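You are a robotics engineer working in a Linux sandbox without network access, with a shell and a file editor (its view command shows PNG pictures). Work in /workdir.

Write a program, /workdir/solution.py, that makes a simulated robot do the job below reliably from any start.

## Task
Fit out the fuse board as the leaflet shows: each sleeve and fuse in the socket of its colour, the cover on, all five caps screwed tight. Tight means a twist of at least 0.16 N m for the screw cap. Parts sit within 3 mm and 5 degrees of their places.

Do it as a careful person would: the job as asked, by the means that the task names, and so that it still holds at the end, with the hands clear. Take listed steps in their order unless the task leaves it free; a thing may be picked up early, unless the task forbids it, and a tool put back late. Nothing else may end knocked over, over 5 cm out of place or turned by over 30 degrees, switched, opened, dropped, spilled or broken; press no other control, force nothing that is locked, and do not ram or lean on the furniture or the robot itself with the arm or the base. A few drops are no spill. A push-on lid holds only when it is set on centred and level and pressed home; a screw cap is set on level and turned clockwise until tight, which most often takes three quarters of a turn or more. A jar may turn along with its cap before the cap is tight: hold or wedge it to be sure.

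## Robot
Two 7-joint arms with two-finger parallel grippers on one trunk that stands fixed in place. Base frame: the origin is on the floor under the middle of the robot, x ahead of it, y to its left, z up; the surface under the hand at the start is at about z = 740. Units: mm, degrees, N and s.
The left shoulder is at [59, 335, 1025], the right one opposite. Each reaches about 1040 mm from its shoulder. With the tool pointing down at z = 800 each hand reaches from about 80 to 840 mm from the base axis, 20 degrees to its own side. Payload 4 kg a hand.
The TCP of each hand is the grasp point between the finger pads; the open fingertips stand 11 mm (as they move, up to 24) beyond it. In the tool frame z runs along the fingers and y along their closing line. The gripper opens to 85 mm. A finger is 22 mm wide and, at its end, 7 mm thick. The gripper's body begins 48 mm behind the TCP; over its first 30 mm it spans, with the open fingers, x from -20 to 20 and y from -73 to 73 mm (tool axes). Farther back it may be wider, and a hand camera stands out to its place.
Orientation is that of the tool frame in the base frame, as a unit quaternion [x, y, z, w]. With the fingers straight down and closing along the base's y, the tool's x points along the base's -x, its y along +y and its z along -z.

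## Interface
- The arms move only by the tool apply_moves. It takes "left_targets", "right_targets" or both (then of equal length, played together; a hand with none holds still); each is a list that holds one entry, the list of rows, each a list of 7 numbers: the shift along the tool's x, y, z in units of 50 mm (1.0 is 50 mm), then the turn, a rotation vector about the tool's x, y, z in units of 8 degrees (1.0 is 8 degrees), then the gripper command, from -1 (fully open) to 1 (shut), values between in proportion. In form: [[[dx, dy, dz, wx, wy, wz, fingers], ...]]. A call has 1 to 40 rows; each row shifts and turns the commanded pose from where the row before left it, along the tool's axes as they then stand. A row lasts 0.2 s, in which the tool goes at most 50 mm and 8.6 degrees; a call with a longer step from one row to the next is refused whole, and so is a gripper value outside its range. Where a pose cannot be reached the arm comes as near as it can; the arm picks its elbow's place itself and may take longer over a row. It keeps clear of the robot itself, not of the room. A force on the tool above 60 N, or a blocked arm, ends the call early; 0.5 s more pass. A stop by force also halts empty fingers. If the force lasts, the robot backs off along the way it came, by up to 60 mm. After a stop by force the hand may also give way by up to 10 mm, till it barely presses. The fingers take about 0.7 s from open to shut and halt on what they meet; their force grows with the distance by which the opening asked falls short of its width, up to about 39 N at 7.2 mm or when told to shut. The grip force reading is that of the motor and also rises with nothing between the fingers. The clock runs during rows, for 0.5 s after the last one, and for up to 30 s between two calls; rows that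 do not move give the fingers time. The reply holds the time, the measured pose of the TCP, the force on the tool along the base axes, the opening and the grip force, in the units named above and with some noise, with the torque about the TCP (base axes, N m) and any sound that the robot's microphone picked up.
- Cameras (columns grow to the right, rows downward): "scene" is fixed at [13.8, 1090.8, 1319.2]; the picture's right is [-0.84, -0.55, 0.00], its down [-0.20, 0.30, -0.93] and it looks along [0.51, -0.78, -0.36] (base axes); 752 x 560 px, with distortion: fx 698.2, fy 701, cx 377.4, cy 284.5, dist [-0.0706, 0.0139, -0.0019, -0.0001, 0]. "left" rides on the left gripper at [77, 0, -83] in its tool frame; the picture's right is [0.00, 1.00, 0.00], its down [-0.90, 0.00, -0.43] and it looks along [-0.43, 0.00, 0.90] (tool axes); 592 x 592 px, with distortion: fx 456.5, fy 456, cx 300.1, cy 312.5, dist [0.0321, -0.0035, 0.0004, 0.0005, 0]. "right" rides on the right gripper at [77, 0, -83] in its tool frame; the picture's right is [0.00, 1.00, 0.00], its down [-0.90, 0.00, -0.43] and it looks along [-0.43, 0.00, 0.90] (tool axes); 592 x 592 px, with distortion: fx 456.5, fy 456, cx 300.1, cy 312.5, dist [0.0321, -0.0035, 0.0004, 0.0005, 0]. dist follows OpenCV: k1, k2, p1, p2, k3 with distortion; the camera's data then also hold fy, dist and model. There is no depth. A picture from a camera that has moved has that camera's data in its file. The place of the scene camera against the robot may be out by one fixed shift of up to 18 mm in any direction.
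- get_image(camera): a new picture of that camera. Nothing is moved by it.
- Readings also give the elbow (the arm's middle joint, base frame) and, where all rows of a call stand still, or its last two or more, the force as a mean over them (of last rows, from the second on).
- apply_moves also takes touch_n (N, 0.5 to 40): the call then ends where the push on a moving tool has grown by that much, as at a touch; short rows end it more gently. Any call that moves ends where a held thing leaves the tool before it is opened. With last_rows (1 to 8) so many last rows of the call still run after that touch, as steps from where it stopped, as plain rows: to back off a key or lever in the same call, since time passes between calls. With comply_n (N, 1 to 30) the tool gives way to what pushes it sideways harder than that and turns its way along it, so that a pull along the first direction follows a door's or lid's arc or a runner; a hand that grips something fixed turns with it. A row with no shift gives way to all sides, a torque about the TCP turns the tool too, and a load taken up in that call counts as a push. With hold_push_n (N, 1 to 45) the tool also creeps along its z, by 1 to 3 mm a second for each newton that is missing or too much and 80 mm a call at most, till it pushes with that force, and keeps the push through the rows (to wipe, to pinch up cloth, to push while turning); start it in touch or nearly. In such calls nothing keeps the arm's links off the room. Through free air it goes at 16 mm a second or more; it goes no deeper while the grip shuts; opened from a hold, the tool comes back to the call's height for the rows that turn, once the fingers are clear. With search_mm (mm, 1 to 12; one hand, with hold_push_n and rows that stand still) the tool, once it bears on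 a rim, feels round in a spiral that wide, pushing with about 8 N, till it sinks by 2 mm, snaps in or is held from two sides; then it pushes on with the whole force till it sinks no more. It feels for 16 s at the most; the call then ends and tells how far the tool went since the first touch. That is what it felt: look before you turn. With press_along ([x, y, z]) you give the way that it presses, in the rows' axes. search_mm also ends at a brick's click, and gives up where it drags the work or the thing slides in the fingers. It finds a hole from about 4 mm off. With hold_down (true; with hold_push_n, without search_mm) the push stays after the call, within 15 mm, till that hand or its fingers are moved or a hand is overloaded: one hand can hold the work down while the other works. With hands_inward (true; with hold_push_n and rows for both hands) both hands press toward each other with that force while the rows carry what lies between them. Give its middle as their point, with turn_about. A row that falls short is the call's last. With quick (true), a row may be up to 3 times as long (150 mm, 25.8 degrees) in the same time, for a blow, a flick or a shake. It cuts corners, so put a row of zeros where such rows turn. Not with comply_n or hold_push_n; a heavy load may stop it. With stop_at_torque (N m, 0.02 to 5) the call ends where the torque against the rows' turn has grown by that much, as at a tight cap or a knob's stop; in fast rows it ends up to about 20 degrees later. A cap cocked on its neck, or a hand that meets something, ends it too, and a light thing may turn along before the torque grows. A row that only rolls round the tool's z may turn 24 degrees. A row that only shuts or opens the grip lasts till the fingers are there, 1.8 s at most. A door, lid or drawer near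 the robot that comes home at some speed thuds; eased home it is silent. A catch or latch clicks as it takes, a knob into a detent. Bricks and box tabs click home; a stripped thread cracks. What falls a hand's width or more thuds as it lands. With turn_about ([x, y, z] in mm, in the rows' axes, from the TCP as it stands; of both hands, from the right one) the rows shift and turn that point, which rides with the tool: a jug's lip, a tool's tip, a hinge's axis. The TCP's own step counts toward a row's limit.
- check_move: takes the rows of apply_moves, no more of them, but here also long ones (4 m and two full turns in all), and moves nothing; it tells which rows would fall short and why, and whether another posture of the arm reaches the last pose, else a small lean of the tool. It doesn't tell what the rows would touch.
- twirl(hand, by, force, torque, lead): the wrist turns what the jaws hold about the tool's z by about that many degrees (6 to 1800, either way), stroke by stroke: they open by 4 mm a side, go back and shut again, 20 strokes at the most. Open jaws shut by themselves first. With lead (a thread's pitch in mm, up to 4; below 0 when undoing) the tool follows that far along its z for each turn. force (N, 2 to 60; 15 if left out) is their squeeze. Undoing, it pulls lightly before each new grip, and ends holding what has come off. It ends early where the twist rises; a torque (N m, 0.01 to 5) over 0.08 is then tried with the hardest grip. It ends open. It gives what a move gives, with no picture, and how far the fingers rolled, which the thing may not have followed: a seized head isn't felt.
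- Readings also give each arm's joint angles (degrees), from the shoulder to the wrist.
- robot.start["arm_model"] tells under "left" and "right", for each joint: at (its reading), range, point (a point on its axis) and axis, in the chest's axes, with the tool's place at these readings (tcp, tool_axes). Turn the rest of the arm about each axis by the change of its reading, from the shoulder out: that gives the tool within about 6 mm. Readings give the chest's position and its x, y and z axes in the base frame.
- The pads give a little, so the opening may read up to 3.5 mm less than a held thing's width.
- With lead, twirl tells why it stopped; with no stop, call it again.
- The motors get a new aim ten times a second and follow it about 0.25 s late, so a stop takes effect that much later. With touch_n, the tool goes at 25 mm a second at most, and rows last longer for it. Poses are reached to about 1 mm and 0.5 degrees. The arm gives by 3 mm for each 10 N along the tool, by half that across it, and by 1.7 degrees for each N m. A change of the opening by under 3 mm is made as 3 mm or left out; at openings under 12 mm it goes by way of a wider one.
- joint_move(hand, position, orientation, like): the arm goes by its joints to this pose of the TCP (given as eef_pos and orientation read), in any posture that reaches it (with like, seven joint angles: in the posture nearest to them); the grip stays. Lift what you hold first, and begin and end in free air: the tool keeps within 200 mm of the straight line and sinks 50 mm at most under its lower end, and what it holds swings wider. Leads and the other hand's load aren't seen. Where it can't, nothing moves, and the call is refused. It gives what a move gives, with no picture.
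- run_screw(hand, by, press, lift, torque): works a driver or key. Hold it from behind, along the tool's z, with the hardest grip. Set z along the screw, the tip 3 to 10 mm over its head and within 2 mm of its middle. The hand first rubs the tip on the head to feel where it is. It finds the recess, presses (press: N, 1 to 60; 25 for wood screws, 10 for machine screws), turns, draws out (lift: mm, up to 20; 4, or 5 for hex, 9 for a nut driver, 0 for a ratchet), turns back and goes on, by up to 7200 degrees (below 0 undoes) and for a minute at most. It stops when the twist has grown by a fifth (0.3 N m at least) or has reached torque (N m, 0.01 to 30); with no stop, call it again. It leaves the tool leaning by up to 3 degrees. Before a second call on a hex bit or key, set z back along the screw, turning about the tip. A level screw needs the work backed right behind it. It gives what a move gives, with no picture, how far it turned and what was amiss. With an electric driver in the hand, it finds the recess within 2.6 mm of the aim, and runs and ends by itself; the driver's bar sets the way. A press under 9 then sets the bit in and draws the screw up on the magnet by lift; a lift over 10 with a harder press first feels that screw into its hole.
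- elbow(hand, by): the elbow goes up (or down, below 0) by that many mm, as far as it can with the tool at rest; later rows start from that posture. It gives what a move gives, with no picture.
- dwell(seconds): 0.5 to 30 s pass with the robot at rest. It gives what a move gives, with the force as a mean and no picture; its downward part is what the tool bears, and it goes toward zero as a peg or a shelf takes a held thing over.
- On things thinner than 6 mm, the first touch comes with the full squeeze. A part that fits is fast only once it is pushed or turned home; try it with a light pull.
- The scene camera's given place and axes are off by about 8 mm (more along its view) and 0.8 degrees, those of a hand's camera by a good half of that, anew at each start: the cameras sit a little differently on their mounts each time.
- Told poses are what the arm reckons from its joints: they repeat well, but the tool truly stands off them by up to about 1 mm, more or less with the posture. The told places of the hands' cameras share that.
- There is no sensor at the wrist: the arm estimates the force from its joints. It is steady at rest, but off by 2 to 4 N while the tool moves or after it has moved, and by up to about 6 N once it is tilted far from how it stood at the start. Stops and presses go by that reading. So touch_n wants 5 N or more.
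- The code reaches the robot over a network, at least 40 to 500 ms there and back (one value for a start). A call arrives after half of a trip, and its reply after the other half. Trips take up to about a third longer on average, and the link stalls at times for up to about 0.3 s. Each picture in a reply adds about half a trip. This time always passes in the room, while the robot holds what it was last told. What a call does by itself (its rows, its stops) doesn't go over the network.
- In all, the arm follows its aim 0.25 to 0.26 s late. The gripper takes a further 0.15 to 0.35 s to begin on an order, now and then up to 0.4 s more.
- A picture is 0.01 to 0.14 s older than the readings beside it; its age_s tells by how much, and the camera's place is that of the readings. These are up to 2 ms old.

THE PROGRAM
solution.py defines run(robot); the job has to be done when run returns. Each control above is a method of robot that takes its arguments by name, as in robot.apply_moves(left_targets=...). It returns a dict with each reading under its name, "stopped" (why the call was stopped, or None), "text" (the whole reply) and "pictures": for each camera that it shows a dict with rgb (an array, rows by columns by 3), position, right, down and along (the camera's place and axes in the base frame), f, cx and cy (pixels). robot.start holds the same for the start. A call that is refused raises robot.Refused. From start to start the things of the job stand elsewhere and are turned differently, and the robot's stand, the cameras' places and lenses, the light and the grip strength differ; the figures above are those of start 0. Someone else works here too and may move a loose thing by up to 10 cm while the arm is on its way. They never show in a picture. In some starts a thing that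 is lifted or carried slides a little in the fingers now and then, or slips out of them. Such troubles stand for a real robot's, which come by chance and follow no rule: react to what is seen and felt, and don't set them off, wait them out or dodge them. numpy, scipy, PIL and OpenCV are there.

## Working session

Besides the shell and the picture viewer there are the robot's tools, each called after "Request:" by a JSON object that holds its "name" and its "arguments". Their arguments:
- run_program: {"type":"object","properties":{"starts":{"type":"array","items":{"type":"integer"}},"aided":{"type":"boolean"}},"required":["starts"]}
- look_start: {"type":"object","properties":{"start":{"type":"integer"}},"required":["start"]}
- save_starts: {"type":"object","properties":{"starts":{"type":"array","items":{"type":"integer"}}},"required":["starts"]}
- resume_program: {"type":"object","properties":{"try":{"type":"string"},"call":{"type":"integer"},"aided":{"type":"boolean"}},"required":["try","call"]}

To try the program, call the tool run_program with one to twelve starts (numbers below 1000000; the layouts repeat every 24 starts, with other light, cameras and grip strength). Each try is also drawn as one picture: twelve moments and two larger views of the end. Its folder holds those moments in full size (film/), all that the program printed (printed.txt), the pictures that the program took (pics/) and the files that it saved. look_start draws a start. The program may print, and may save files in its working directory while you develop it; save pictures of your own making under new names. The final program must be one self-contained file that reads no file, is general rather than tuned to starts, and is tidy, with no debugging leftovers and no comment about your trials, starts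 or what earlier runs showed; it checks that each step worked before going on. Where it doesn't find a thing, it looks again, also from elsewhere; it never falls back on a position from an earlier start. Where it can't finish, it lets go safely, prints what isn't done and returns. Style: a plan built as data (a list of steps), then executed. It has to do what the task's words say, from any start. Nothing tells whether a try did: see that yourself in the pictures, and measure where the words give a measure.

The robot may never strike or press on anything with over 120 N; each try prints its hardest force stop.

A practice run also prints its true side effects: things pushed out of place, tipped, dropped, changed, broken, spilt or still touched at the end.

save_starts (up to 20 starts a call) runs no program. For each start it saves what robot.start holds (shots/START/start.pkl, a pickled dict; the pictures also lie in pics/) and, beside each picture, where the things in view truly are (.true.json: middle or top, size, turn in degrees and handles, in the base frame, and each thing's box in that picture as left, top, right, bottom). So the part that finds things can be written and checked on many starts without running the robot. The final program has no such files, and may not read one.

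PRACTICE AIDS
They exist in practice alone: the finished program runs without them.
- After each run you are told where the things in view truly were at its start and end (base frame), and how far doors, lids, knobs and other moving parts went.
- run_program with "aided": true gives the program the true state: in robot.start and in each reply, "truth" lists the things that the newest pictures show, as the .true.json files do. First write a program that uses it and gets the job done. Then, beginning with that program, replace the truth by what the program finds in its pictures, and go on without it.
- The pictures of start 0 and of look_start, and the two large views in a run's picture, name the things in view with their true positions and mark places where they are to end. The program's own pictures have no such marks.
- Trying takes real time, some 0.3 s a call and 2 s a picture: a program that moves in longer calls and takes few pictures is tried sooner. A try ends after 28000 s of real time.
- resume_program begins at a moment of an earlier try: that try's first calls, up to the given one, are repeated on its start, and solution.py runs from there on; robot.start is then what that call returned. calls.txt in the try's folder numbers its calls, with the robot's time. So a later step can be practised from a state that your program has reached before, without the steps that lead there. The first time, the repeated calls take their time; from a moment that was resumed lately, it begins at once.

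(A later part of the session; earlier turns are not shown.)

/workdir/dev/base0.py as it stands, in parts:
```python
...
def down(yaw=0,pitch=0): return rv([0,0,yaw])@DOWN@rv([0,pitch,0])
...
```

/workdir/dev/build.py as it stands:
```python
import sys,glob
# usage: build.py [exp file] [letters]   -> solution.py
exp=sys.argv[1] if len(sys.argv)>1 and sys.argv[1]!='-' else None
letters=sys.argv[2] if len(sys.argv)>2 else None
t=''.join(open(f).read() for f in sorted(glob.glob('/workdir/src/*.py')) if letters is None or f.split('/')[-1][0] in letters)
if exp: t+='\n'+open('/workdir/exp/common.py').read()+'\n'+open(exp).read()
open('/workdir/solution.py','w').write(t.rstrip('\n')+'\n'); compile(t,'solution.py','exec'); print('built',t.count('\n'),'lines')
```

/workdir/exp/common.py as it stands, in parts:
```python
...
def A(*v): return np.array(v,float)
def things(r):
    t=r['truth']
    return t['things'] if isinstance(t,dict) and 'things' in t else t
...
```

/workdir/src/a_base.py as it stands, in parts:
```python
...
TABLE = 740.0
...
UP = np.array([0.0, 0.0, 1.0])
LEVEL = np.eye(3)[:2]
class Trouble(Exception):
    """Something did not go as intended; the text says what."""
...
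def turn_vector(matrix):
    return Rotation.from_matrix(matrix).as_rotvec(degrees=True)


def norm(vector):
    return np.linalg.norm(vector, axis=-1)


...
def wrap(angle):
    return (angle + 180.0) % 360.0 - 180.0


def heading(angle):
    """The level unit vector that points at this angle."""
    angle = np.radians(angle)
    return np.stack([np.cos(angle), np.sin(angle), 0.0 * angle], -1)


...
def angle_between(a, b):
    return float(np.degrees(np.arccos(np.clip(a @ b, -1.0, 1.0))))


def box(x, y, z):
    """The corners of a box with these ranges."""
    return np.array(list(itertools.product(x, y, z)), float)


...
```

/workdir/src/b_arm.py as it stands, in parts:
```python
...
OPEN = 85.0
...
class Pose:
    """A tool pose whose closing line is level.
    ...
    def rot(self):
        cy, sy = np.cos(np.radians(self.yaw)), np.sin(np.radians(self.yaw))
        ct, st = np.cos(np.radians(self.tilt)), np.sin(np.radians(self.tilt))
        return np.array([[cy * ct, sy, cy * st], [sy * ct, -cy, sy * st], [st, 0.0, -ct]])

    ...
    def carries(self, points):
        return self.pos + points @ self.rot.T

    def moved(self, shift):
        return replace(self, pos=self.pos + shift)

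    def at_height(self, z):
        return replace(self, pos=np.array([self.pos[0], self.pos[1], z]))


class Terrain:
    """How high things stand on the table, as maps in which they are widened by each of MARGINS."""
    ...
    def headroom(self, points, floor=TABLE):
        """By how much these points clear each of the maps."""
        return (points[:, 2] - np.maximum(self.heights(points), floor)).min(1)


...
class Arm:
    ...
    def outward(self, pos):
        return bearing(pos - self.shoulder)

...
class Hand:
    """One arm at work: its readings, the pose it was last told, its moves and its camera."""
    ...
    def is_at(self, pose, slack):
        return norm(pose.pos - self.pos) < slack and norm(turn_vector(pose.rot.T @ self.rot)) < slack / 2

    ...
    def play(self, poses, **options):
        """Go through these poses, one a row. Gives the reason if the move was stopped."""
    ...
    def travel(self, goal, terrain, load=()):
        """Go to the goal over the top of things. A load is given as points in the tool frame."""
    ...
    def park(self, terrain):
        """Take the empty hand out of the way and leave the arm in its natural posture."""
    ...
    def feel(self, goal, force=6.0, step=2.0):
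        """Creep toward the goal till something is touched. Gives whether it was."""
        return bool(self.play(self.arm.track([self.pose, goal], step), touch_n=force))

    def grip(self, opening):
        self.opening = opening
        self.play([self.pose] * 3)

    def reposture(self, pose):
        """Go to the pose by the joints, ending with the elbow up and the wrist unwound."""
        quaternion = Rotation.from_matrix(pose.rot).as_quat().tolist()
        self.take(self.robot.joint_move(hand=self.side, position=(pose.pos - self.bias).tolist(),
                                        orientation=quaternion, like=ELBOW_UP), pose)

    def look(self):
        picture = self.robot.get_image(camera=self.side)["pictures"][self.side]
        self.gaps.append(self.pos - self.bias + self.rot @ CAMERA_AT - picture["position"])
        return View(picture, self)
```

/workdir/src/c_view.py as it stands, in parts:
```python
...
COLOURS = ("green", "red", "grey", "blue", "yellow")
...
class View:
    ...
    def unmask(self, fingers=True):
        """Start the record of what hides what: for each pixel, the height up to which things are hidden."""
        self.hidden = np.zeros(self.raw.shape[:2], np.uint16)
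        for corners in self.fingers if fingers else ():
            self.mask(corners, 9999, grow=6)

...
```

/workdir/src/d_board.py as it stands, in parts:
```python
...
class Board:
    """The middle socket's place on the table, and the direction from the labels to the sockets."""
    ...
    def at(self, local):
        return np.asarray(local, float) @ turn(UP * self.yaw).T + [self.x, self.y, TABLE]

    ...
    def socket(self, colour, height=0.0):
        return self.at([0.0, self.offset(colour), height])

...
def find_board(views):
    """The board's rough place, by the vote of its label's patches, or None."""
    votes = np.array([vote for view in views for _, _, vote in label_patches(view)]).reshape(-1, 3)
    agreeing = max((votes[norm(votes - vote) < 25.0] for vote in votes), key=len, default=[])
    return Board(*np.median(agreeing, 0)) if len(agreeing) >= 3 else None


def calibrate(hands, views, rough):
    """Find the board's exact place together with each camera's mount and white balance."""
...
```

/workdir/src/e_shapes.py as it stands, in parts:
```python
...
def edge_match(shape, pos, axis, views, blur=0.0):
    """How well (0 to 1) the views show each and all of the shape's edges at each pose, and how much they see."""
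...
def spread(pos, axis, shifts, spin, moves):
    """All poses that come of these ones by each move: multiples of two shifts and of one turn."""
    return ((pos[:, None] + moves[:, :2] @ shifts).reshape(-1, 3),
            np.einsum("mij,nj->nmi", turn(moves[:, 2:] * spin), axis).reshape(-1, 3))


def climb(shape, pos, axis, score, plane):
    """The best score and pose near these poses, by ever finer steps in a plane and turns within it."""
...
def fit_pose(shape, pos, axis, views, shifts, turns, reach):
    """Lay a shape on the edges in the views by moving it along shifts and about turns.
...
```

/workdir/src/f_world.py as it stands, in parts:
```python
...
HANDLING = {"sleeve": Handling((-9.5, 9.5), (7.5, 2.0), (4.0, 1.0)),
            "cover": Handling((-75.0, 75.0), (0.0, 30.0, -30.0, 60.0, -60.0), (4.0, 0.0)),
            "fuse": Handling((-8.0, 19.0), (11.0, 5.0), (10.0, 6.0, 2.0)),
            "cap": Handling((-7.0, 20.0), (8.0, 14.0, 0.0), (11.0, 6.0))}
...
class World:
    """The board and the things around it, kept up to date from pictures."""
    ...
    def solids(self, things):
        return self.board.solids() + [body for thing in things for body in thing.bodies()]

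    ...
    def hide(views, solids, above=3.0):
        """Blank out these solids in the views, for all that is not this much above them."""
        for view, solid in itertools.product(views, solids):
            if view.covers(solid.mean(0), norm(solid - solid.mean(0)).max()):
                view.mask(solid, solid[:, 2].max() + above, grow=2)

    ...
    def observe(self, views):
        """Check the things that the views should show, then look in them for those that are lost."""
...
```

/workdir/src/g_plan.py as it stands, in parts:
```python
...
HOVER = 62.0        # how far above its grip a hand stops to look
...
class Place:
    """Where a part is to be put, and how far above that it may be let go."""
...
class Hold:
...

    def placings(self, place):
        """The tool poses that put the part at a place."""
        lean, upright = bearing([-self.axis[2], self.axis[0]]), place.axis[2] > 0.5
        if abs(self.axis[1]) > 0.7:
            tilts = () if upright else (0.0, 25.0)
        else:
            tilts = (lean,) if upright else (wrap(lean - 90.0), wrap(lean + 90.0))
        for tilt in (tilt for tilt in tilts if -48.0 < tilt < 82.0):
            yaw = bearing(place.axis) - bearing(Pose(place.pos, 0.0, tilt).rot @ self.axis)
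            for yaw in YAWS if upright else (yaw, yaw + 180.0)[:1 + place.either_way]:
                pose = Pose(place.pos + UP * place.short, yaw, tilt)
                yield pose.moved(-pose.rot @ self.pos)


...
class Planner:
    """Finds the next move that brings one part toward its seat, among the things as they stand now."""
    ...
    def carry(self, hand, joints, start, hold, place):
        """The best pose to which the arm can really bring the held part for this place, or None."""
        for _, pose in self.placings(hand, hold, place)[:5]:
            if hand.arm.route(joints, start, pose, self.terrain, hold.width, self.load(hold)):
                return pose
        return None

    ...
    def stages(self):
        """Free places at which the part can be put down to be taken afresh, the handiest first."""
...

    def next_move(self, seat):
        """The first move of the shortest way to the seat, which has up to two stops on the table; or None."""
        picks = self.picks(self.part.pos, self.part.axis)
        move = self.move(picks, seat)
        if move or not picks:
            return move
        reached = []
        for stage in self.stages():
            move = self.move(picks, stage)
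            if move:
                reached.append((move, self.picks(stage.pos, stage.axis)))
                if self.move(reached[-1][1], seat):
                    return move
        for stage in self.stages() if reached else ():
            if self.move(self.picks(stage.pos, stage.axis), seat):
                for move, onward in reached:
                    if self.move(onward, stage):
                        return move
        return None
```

```bash
cd /workdir && python - <<'E'
p='/workdir/src/f_world.py'; t=open(p).read()
t=t.rstrip('\n')+'''

    def height_over(self, part, place, view):
        """How far above its seat the view shows a part, upright in it; None if it is not there."""
        self.hide([view], self.solids(thing for thing in self.things if thing.fitted and thing is not part), -1.0)
        tried = place.pos + UP * np.arange(-2.0, 18.0)[:, None]
        scores = edge_match(part.shape, tried, np.broadcast_to(place.axis, tried.shape), [view], 1.0)[0]
        shifts = np.diag([0.3, 0.3, 3.0])
        pos, axis = fit_pose(part.shape, tried[scores.argmax()], place.axis, [view], shifts, 2.0 * LEVEL, 5.0)
        there = edge_match(part.shape, pos[None], axis[None], [view])[0] > self.STILL_THERE
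        return pos[2] - place.pos[2] if there and angle_between(axis, place.axis) < 12.0 else None


'''
open(p,'w').write(t)
p='/workdir/src/g_plan.py'; t=open(p).read()
t=t.replace('''        for _, pose in self.placings(hand, hold, place)[:5]:
''','''        def with_turn(placing):
            return placing[0] + min(abs(wrap(placing[1].yaw - start.yaw)) / 30.0, 0.3)

        for _, pose in sorted(self.placings(hand, hold, place), key=with_turn)[:5]:
''')
t=t.replace('''    def placings(self, place):
        """The tool poses that put the part at a place."""''','''    def in_room(self, hand):
        return hand.pos + hand.rot @ self.pos, hand.rot @ self.axis

    def with_part_at(self, hand, pos, axis):
        """The hold as it is with the part in this pose; the fingers keep it in their middle."""
        return replace(self, pos=(pos - hand.pos) @ hand.rot * [1.0, 0.0, 1.0], axis=axis @ hand.rot)

    def placings(self, place):
        """The tool poses that put the part at a place."""''')
open(p,'w').write(t)
p='/workdir/src/b_arm.py'; t=open(p).read()
t=t.replace('''    def grip(self, opening):''','''    def wriggle(self):
        """Press down lightly and feel round till the held thing drops into its hole."""
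        self.play([self.pose] * 3, hold_push_n=8.0, search_mm=4.0, press_along=(-UP @ self.rot).tolist())
        self.take(self.reply)

    def twirl(self, by, torque):
        """Turn what is between the fingers along its thread. Gives the reason if it was stopped."""
        self.take(self.robot.twirl(hand=self.side, by=by, force=15.0, torque=torque, lead=np.sign(by) * LEAD))
        return self.reply["stopped"]

    def grip(self, opening):''')
open(p,'w').write(t)
E
cat > src/h_job.py <<'E'
# ------------------------------------------------------------------------------- the job

LEAD = 3.6          # of the caps' thread
TORQUE = 0.35       # N m; tight is 0.16, and the rest is a margin
SCREWED = 9.0       # how far a cap goes down from being set on till it is tight
SURVEY = ((520, 480), (720, 480), (720, 160), (520, 160), (320, 160), (320, 480))
SEATS = {"sleeve": (26.5, 7.6), "cover": (22.2, 2.0), "fuse": (46.0, 3.0), "cap": (61.0, 3.0)}
# For each kind: the height of its middle when seated, and how far above that it may be let go.

PLAN = ([("seat", "sleeve", colour) for colour in COLOURS]
        + [("seat", "cover", None)]
        + [("seat", "fuse", colour) for colour in COLOURS]
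        + [(action, "cap", colour) for colour in COLOURS for action in ("seat", "tighten")])


class Job:
    """Carries out the steps of the plan, one hand at a time."""

    def __init__(self, robot):
        self.hands = [Hand(robot, side) for side in ("left", "right")]
        self.world = None
        self.surveys = 0
        self.part = None        # the part that is being worked on
        self.held = None        # while it is between the fingers: the hand and the hold

    def terrain(self):
        return self.world.terrain(but=self.part if self.held else None) if self.world else Terrain([])

    def go(self, hand, pose):
        """Bring an empty hand to a pose, with the other one out of its way."""
        terrain = self.terrain()
        for other in self.hands:
            if other is not hand:
                other.park(terrain)
        hand.travel(pose, terrain)

    # ---- looking

    def survey(self):
        """Pictures of the whole table from above, from other places each time."""
        shift, views = ((0, 0), (-30, 70), (25, -60))[self.surveys % 3], []
        self.surveys += 1
        for hand, (x, y) in itertools.product(self.hands, np.add(SURVEY, shift)):
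            hand.opening = OPEN
            self.go(hand, Pose(np.array([x, y * np.sign(hand.arm.shoulder[1]), 1040.0]), 0.0, 25.0))
            views.append(hand.look())
        return views

    def board_views(self, board):
        """Close pictures of the board from three sides, by each hand."""
        middle, views = board.at([-20.0, 0.0, 0.0]), []
        for hand, (roll, height) in itertools.product(self.hands, ((90.0, 150.0), (0.0, 110.0), (-90.0, 150.0))):
            out = hand.arm.outward(middle)
            beyond = max(norm((middle - hand.arm.shoulder)[:2]) - 670.0, 0.0)
            pos = middle - heading(out) * beyond + heading(out + roll) * abs(roll) / 3 + UP * height
            self.go(hand, Pose(pos, out + roll))
            views.append(hand.look())
        return views

    def begin(self):
        """Find the board, match the cameras to it and find the things around it."""
        for hand in self.hands:
            hand.reposture(hand.arm.home)
            hand.park(self.terrain())
        while self.world is None:
            try:
                views = self.survey()
                board = find_board(views)
                board = calibrate(self.hands, views + self.board_views(board), board)
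                self.world = World(board, views)
                self.world.observe(views)
            except Trouble:
                if self.surveys >= 3:
                    raise
        if self.world.lost():
            self.world.observe(self.survey())

    def look_around(self, hand):
        """Bring the things under a hand up to date, and the whole table if one of them is gone."""
        lost = self.world.lost()
        self.world.observe([hand.look()])
        if any(thing not in lost for thing in self.world.lost()):
            self.world.observe(self.survey())

    def look_at_held(self):
        """Measure how the part sits between the fingers. Gives whether it has slid."""
        (hand, hold), shape = self.held, self.part.shape
        view = hand.look()
        view.unmask(fingers=False)
        plane, closing = hand.rot[:, [0, 2]].T, hand.rot[:, 1]
        pos, axis = hold.in_room(hand)

        def score(pos, axis, blur):
            return edge_match(shape, pos, axis, [view], blur)[0]

        slides = box(range(-5, 6), range(-5, 6), range(-3, 4))
        _, *slid = climb(shape, *spread(pos[None], axis[None], 3.0 * plane, 8.0 * closing, slides), score, plane)
        turns = [2.0 * closing, 0.5 * UP]
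        fits = [fit_pose(shape, *start, [view], plane, turns, 6.0) for start in ((pos, axis), slid)]
        scores = score(*map(np.array, zip(*fits)), 0.0) * [1.1, 1.0]
        if scores.max() < 0.25:
            return False
        self.held = hand, hold.with_part_at(hand, *fits[scores.argmax()])
        return norm(self.held[1].pos - hold.pos) > 4.0 or angle_between(self.held[1].axis, hold.axis) > 6.0

    # ---- moving a part

    def seat_of(self, kind, colour):
        board, (height, short) = self.world.board, SEATS[kind]
        if kind == "cover":
            return Place(board.at(UP * height), heading(board.yaw + 90.0), short, either_way=True)
        return Place(board.socket(colour, height), UP, short)

    def choose(self, kind, colour, seat):
        """Decide which part to take and how. If none can be taken, it is one that stands in the way."""
        wanted = [thing for thing in self.world.things
                  if thing.kind == kind and thing.colour in (colour, None) and not thing.fitted]
        if all(part.pos is None for part in wanted):
            self.world.observe(self.survey())
        wanted = sorted((part for part in wanted if part.pos is not None),
                        key=lambda part: (part is not self.part, -part.pos[1]))
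        for self.part in wanted:
            move = Planner(self.world, self.hands, self.part).next_move(seat)
            if move:
                return move
        loose = [thing for thing in self.world.things
                 if thing.kind in HANDLING and thing.pos is not None and not thing.fitted]
        for part in wanted:
            for self.part in sorted(loose, key=lambda thing: norm(thing.pos - part.pos))[1:4]:
                move = Planner(self.world, self.hands, self.part).move_aside()
                if move and norm(self.part.pos - part.pos) < part.shape.reach + 120.0:
                    return move
        raise Trouble(f"the {kind} cannot be reached" if wanted else f"the {kind} is nowhere to be seen")

    def take(self, move):
        """Come down around the part and shut the fingers on it."""
        hand, hold = move.hand, move.hold
        hand.opening = hold.opening
        hand.move(move.pick.moved(UP * HOVER))
        if hand.feel(move.pick, force=9.0, step=5.0):
            raise Trouble(f"the fingers met something on their way to the {self.part.kind}")
        hand.grip(hold.width - 9.0)
        if abs(hand.width - hold.width + 1.0) > 2.8:
            raise Trouble(f"the fingers did not get a proper hold of the {self.part.kind}")
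        self.held = hand, hold.with_part_at(hand, self.part.pos, self.part.axis)

    def bring(self, places):
        """Hold the part over the first of these places that it can be put at. Gives that and the pose there."""
        hand, planner = self.held[0], Planner(self.world, self.hands, self.part)
        for _ in range(4):
            hold = self.held[1]
            options = ((place, planner.carry(hand, hand.joints, hand.pose, hold, place))
                       for place in places + planner.stages())
            place, pose = next((option for option in options if option[1]), (None, None))
            if pose is None:
                break
            load = planner.load(hold)
            room = planner.terrain.headroom(pose.carries(load[0]), Terrain.LOOSE)[0]
            hand.travel(pose.moved(UP * (10.0 - room)), planner.terrain, load)
            if not self.look_at_held():
                return place, min(self.held[1].placings(place), key=lambda new: norm(turn_vector(new.rot.T @ pose.rot)))
        raise Trouble(f"no place was found to put the {self.part.kind}")

    def lower(self, hand, pose, short):
        """Let the held part down till it bears. Gives whether the hand got as low as this pose."""
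        near = pose.moved(UP * 16.0)
        if hand.feel(near, step=5.0):
            return False
        hand.play([near] * 2)
        lag = (near.pos - hand.pos) * [1.0, 1.0, 0.0]
        hand.move(near.moved(lag))
        if hand.feel(pose.moved(lag - UP * (short + 2.0))) and hand.pos[2] > pose.pos[2]:
            hand.wriggle()
        return hand.pos[2] < pose.pos[2]

    def release(self):
        (hand, hold), self.held = self.held, None
        self.part.pos, self.part.axis = hold.in_room(hand)
        hand.grip(hold.opening)
        hand.move(hand.pose.moved(UP * HOVER))

    def put(self, wished):
        """Put the held part at the place wished for, else on a free one. Gives where it went."""
        for places in ([wished], [wished], [wished], [], []):
            place, pose = self.bring(places)
            if self.lower(self.held[0], pose, place.short):
                self.release()
                self.part.pos, self.part.axis = place.pos, place.axis
                return place
        raise Trouble(f"the {self.part.kind} could not be put down")

    def let_go(self):
        """After a trouble: set down what is held, and lift the hands clear."""
        if self.held:
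            hand, hold = self.held
            if hand.width > hold.width - 4.0:
                hand.feel(hand.pose.moved(UP * (TABLE + 8.0 - hold.in_room(hand)[0][2])), step=4.0)
            self.release()
            self.part.pos = None
        for hand in self.hands:
            if hand.pos[2] < TABLE + 130.0:
                hand.grip(max(hand.opening, hand.width + 7.0))
                hand.move(hand.pose.at_height(TABLE + 140.0))

    # ---- the steps

    def seat(self, kind, colour):
        """Get a part into its seat and see that it sits there."""
        seat, sighted, troubles = self.seat_of(kind, colour), None, 0
        for _ in range(30):
            try:
                move = self.choose(kind, colour, seat)
                hand, hover = move.hand, move.pick.moved(UP * HOVER)
                if sighted is not self.part or not hand.is_at(hover, 14.0):
                    hand.opening = move.hold.opening
                    self.go(hand, hover)
                    self.look_around(hand)
                    sighted = self.part
                    continue
                sighted = None
                self.take(move)
                if self.put(move.place) is seat:
                    height = self.world.height_over(self.part, seat, hand.look())
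                    self.part.fitted = height is not None and height < 4.0
                    if self.part.fitted:
                        return
                    self.part.pos = None if height is None else seat.pos + UP * height
                    raise Trouble(f"the {kind} does not sit in its place")
            except Trouble as trouble:
                print(f"Trying again: {trouble}.")
                sighted, troubles = None, troubles + 1
                self.let_go()
                if troubles > 6:
                    raise
        raise Trouble(f"the {kind} did not get into its place")

    def tighten(self, kind, colour):
        """Screw the cap that was just set on down till it is tight, and see that it is down."""
        cap, loose = self.part, self.seat_of(kind, colour)
        tight = Place(loose.pos - UP * SCREWED, UP)
        hand = min(self.hands, key=lambda hand: norm(loose.pos - hand.arm.shoulder))
        opening, height = 2 * CAP.radius + 12.0, SCREWED
        for _ in range(4):
            pose = Pose(tight.pos + UP * (CAP.length / 2 + height), hand.arm.outward(tight.pos))
            hand.opening = opening
            self.go(hand, pose.moved(UP * HOVER))
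            if hand.feel(pose, force=9.0, step=5.0):
                raise Trouble("the fingers met something on their way to the cap")
            hand.play([pose] * 2)
            hand.move(pose.moved(pose.pos - hand.pos))
            stopped = hand.twirl(1080.0, TORQUE)
            hand.grip(opening)
            hand.move(hand.pose.moved(UP * HOVER))
            height = self.world.height_over(cap, tight, hand.look())
            if height is None:
                raise Trouble("the cap is no longer on its socket")
            cap.pos = tight.pos + UP * height
            if stopped and "torque" in stopped and height < 3.0:
                return
        raise Trouble("the cap did not come tight")

    def finish(self):
        self.let_go()
        for hand in sorted(self.hands, key=lambda hand: hand.is_at(hand.arm.home, 10.0)):
            hand.park(self.terrain())


def run(robot):
    job, steps = Job(robot), list(PLAN)
    try:
        job.begin()
        while steps:
            action, kind, colour = steps[0]
            getattr(job, action)(kind, colour)
            del steps[0]
    except (Trouble, robot.Refused) as trouble:
        print(f"Stopped: {trouble}.")
    try:
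        job.finish()
    except (Trouble, robot.Refused) as trouble:
        print(f"The hands are not clear: {trouble}.")
    for action, kind, colour in steps:
        print(f"Not done: {action} the {kind}" + (f" at the {colour} socket." if colour else "."))
    if not steps:
        print("The fuse board is fitted out.")
E
python - <<'E'
p='/workdir/src/g_plan.py'; t=open(p).read()
t=t.replace('''    def next_move(self, seat):''','''    def move_aside(self):
        """A move that takes the part to a free place some way off, or None."""
        picks = self.picks(self.part.pos, self.part.axis)
        moves = (self.move(picks, stage) for stage in self.stages() if norm(stage.pos - self.part.pos) > 100.0)
        return next(filter(None, moves), None)

    def next_move(self, seat):''')
open(p,'w').write(t)
p='/workdir/src/d_board.py'; t=open(p).read()
t=t.replace('''by the vote of its label's patches, or None."""''','''by the vote of its label's patches."""''').replace('''    return Board(*np.median(agreeing, 0)) if len(agreeing) >= 3 else None
''','''    if len(agreeing) < 3:
        raise Trouble("the board is nowhere to be seen")
    return Board(*np.median(agreeing, 0))
''')
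open(p,'w').write(t)
E
cat > exp/log.py <<'E'
# development logging only: wraps the job's methods and writes log.txt
import time as _time, traceback as _tb, resource as _res
_L=open('log.txt','w',buffering=1); _R={}
NAMES={'green':'six','red':'ten','grey':'sixteen','blue':'twenty','yellow':'twenty-five'}
def log(*a): print('%4d %5.0f'%(_R.get('n',0),_R.get('t',0)),*a,file=_L)
class _Proxy:
    def __init__(s,r): s._r=r; s.start=r.start; s.Refused=r.Refused
    def __getattr__(s,n):
        f=getattr(s._r,n)
        def g(**k):
            r=f(**k); _R['n']=_R.get('n',0)+1; _R['t']=r.get('time',_R.get('t',0))
            if n=='get_image' and 'truth' in r: _R['truth']=things(r)
            if r.get('stopped') and not ('touch_n' in k and 'touch' in r['stopped']): log('  STOP',n,r['stopped'][:170])
            for key in r:
                if 'sound' in key and r[key]: log('  SOUND',str(r[key])[:100])
            if 'search_mm' in k: log('  SEARCH',r['text'].split('\n')[-1][:200])
            if n=='twirl': log('  twirl',r.get('fingers rolled'),r.get('strokes'),r[k['hand']+'_eef_pos'])
            return r
        return g
def _truth(part,pos):
    n={'cap':'screw cap','cover':'fuse cover','fuse':NAMES.get(part.colour,'')+' amp fuse','sleeve':'%s gauge sleeve'%part.colour}.get(part.kind)
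    T=[t for t in _R.get('truth',[]) if t['name']==n]
    if not T or pos is None: return ''
    t=min(T,key=lambda t:norm(A(*t['centre'])-pos)); return 'err %s tilt %s'%(pos-A(*t['centre']),t['tilt'])
def _wrap(cls,name,after,before=None):
    f=getattr(cls,name)
    def g(s,*a,**k):
        b=before(s,*a) if before else None
        r=f(s,*a,**k); after(s,r,b,*a); return r
    setattr(cls,name,g)
def _nm(t): return '%s %s'%(t.colour or '',t.kind)
def _obs(s,r,b,views):
    for t,p in zip(s.things,b):
        if p is None and t.pos is not None and any(x is not None for x in b): log('  found',_nm(t),t.pos,t.axis)
        if p is not None and t.pos is None: log('  LOST',_nm(t),p)
        if p is not None and t.pos is not None and norm(p-t.pos)>4: log('  MOVED',_nm(t),p,t.pos)
    if len(views)>1: log('survey; lost:',[_nm(t) for t in s.lost()])
_wrap(World,'observe',_obs,lambda s,v:[t.pos for t in s.things])
_wrap(Job,'take',lambda s,r,b,m:log('take',_nm(s.part),m.hand.side[0],s.part.pos,'yaw %.0f tilt %.0f open %.0f w %.1f'%(m.pick.yaw,m.pick.tilt,m.hold.opening,m.hand.width),'hold',s.held[1].pos,'lag',m.pick.pos-m.hand.pos,b),lambda s,m:_truth(s.part,s.part.pos))
_wrap(Job,'look_at_held',lambda s,r,b:log('  held','SLID' if r else '','d',s.held[1].pos-b.pos,'ang %.1f'%angle_between(s.held[1].axis,b.axis),'same' if s.held[1] is b else '','was',_truth(s.part,b.in_room(s.held[0])[0])),lambda s:s.held[1])
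_wrap(Job,'lower',lambda s,r,b,h,p,sh:log('  lower','ok' if r else 'FAILED','yaw %.0f tilt %.0f'%(p.yaw,p.tilt),'at',p.pos,'off',h.pos-p.pos,'touch' if h.reply['stopped'] else ''))
_wrap(World,'height_over',lambda s,r,b,part,place,v:log('  height',None if r is None else round(r,1),_truth(part,place.pos)))
_wrap(Job,'let_go',lambda s,r,b:log('let_go'))
_run=run
def run(robot):
    import builtins; _p=builtins.print
    globals()['print']=lambda *a,**k:(_p(*a,**k) if k else (_p(*a),log('>>>',*a)))
    t=_time.time()
    try: _run(_Proxy(robot))
    finally: log('cpu %.0f real %.0f mem %d'%(_time.process_time(),_time.time()-t,_res.getrusage(0).ru_maxrss//1024))
E
python dev/build.py exp/log.py
```

```text
built 1587 lines
```

Request:
{"name": "run_program", "arguments": {"starts": [1,4], "aided": true}}

```text
start 1: the program ran to its end; ended at 723 s after 360 calls; force stops 0; side effects: none; picture: runs/019_start1/film.png
truly, at the start (base frame, mm): fuse cover middle [690.0, 50.0, 752.0], turned -90.0 degrees; green gauge sleeve middle [547.0, 597.0, 749.0], turned 26.0 degrees; six amp fuse middle [766.0, 355.0, 765.0], turned -60.0 degrees; red gauge sleeve middle [559.0, 454.0, 749.0], turned -174.0 degrees; ten amp fuse middle [635.0, 344.0, 765.0], turned -142.0 degrees; grey gauge sleeve middle [607.0, 293.0, 749.0], turned 36.0 degrees; sixteen amp fuse middle [733.0, 601.0, 765.0], turned -161.0 degrees; blue gauge sleeve middle [460.0, 384.0, 749.0], turned 78.0 degrees; twenty amp fuse middle [444.0, 299.0, 765.0], turned -38.0 degrees; yellow gauge sleeve middle [636.0, 460.0, 749.0], turned 73.0 degrees; twenty-five amp fuse middle [503.0, 399.0, 765.0], turned -125.0 degrees; screw cap middle [628.0, -180.0, 757.0], turned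 150.0 degrees; screw cap middle [824.0, -162.0, 757.0], turned 129.0 degrees; screw cap middle [421.0, -198.0, 757.0], turned -146.0 degrees; screw cap middle [485.0, -203.0, 757.0], turned -49.0 degrees; screw cap middle [785.0, -14.0, 757.0], turned 28.0 degrees
truly, at the end (base frame, mm): fuse cover middle [690.0, 50.0, 752.0], turned -90.0 degrees; green gauge sleeve middle [598.0, 189.0, 766.0], turned 42.0 degrees; six amp fuse middle [766.0, 355.0, 765.0], turned -60.0 degrees; red gauge sleeve middle [450.0, 0.0, 749.0], turned -180.0 degrees; ten amp fuse middle [635.0, 344.0, 765.0], turned -142.0 degrees; grey gauge sleeve middle [607.0, 293.0, 749.0], turned 36.0 degrees; sixteen amp fuse middle [733.0, 601.0, 765.0], turned -161.0 degrees; blue gauge sleeve middle [460.0, 384.0, 749.0], turned 78.0 degrees; twenty amp fuse middle [444.0, 299.0, 765.0], turned -38.0 degrees; yellow gauge sleeve middle [636.0, 460.0, 749.0], turned 73.0 degrees; twenty-five amp fuse middle [503.0, 399.0, 765.0], turned -125.0 degrees; screw cap middle [628.0, -180.0, 757.0], turned 150.0 degrees; screw cap middle [824.0, -162.0, 757.0], turned 129.0 degrees; screw cap middle [421.0, -198.0, 757.0], turned -146.0 degrees; screw cap middle [485.0, -203.0, 757.0], turned -49.0 degrees; screw cap middle [785.0, -14.0, 757.0], turned 28.0 degrees
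Stopped: the sleeve did not get into its place.
Not done: seat the sleeve at the red socket.
Not done: seat the sleeve at the grey socket.
Not done: seat the sleeve at the blue socket.
Not done: seat the sleeve at the yellow socket.
Not done: seat the cover.
Not done: seat the fuse at the green socket.
Not done: seat the fuse at the red socket.
Not done: seat the fuse at the grey socket.
Not done: seat the fuse at the blue socket.
Not done: seat the fuse at the yellow socket.
Not done: seat the cap at the green socket.
Not done: tighten the cap at the green socket.
Not done: seat the cap at the red socket.
Not done: tighten the cap at the red socket.
Not done: seat the cap at the grey socket.
Not done: tighten the cap at the grey socket.
Not done: seat the cap at the blue socket.
Not done: tighten the cap at the blue socket.
Not done: seat the cap at the yellow socket.
Not done: tighten the cap at the yellow socket.

start 4: the program ran to its end; ended at 893 s after 458 calls; force stops 0; side effects: none; picture: runs/019_start4/film.png
truly, at the start (base frame, mm): fuse cover middle [748.0, 31.0, 752.0], turned -93.0 degrees; green gauge sleeve middle [768.0, 311.0, 749.0], turned -137.0 degrees; six amp fuse middle [652.0, -33.0, 765.0], turned 40.0 degrees; red gauge sleeve middle [478.0, 287.0, 749.0], turned -109.0 degrees; ten amp fuse middle [579.0, 315.0, 765.0], turned -97.0 degrees; grey gauge sleeve middle [613.0, 381.0, 749.0], turned 71.0 degrees; sixteen amp fuse middle [610.0, 464.0, 765.0], turned 43.0 degrees; blue gauge sleeve middle [613.0, 247.0, 749.0], turned 48.0 degrees; twenty amp fuse middle [468.0, 233.0, 765.0], turned -15.0 degrees; yellow gauge sleeve middle [461.0, 343.0, 749.0], turned 168.0 degrees; twenty-five amp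 fuse middle [776.0, 465.0, 765.0], turned 93.0 degrees; screw cap middle [654.0, -266.0, 757.0], turned 104.0 degrees; screw cap middle [372.0, -149.0, 757.0], turned 12.0 degrees; screw cap middle [396.0, -298.0, 757.0], turned 104.0 degrees; screw cap middle [768.0, -201.0, 757.0], turned 148.0 degrees; screw cap middle [729.0, -367.0, 757.0], turned -147.0 degrees
truly, at the end (base frame, mm): fuse cover middle [598.0, 19.0, 762.0], turned -90.0 degrees; green gauge sleeve middle [598.0, 141.0, 766.0], turned 71.0 degrees; six amp fuse middle [598.0, 140.0, 786.0], turned 40.0 degrees; red gauge sleeve middle [597.0, 80.0, 766.0], turned -107.0 degrees; ten amp fuse middle [597.0, 80.0, 786.0], turned -97.0 degrees; grey gauge sleeve middle [599.0, 20.0, 766.0], turned 72.0 degrees; sixteen amp fuse middle [599.0, 20.0, 786.0], turned -155.0 degrees; blue gauge sleeve middle [598.0, -40.0, 766.0], turned 45.0 degrees; twenty amp fuse middle [332.0, -83.0, 750.0], turned -178.0 degrees; yellow gauge sleeve middle [598.0, -99.0, 766.0], turned 173.0 degrees; twenty-five amp fuse middle [601.0, -99.0, 786.0], turned -114.0 degrees; screw cap middle [654.0, -266.0, 757.0], turned 104.0 degrees; screw cap middle [372.0, -149.0, 757.0], turned 12.0 degrees; screw cap middle [396.0, -298.0, 757.0], turned 104.0 degrees; screw cap middle [768.0, -201.0, 757.0], turned 148.0 degrees; screw cap middle [729.0, -367.0, 757.0], turned -147.0 degrees
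Trying again: the fuse does not sit in its place.
Trying again: the fuse does not sit in its place.
Trying again: the fingers met something on their way to the fuse.
Trying again: the left arm did not get there: it fell short.
Trying again: the fuse is nowhere to be seen.
Trying again: the fuse is nowhere to be seen.
Trying again: the fuse is nowhere to be seen.
Trying again: the fuse is nowhere to be seen.
Stopped: the fuse is nowhere to be seen.
Not done: seat the fuse at the yellow socket.
Not done: seat the cap at the green socket.
Not done: tighten the cap at the green socket.
Not done: seat the cap at the red socket.
Not done: tighten the cap at the red socket.
Not done: seat the cap at the grey socket.
Not done: tighten the cap at the grey socket.
Not done: seat the cap at the blue socket.
Not done: tighten the cap at the blue socket.
Not done: seat the cap at the yellow socket.
Not done: tighten the cap at the yellow socket.
```

```bash
cd /workdir; ls; wc -l src/*
```

```text
data
dev
exp
pics
runs
shots
solution.py
src
start0
view
   68 src/a_base.py
  316 src/b_arm.py
  179 src/c_view.py
  147 src/d_board.py
  245 src/e_shapes.py
  110 src/f_world.py
  173 src/g_plan.py
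  285 src/h_job.py
 1523 total
```

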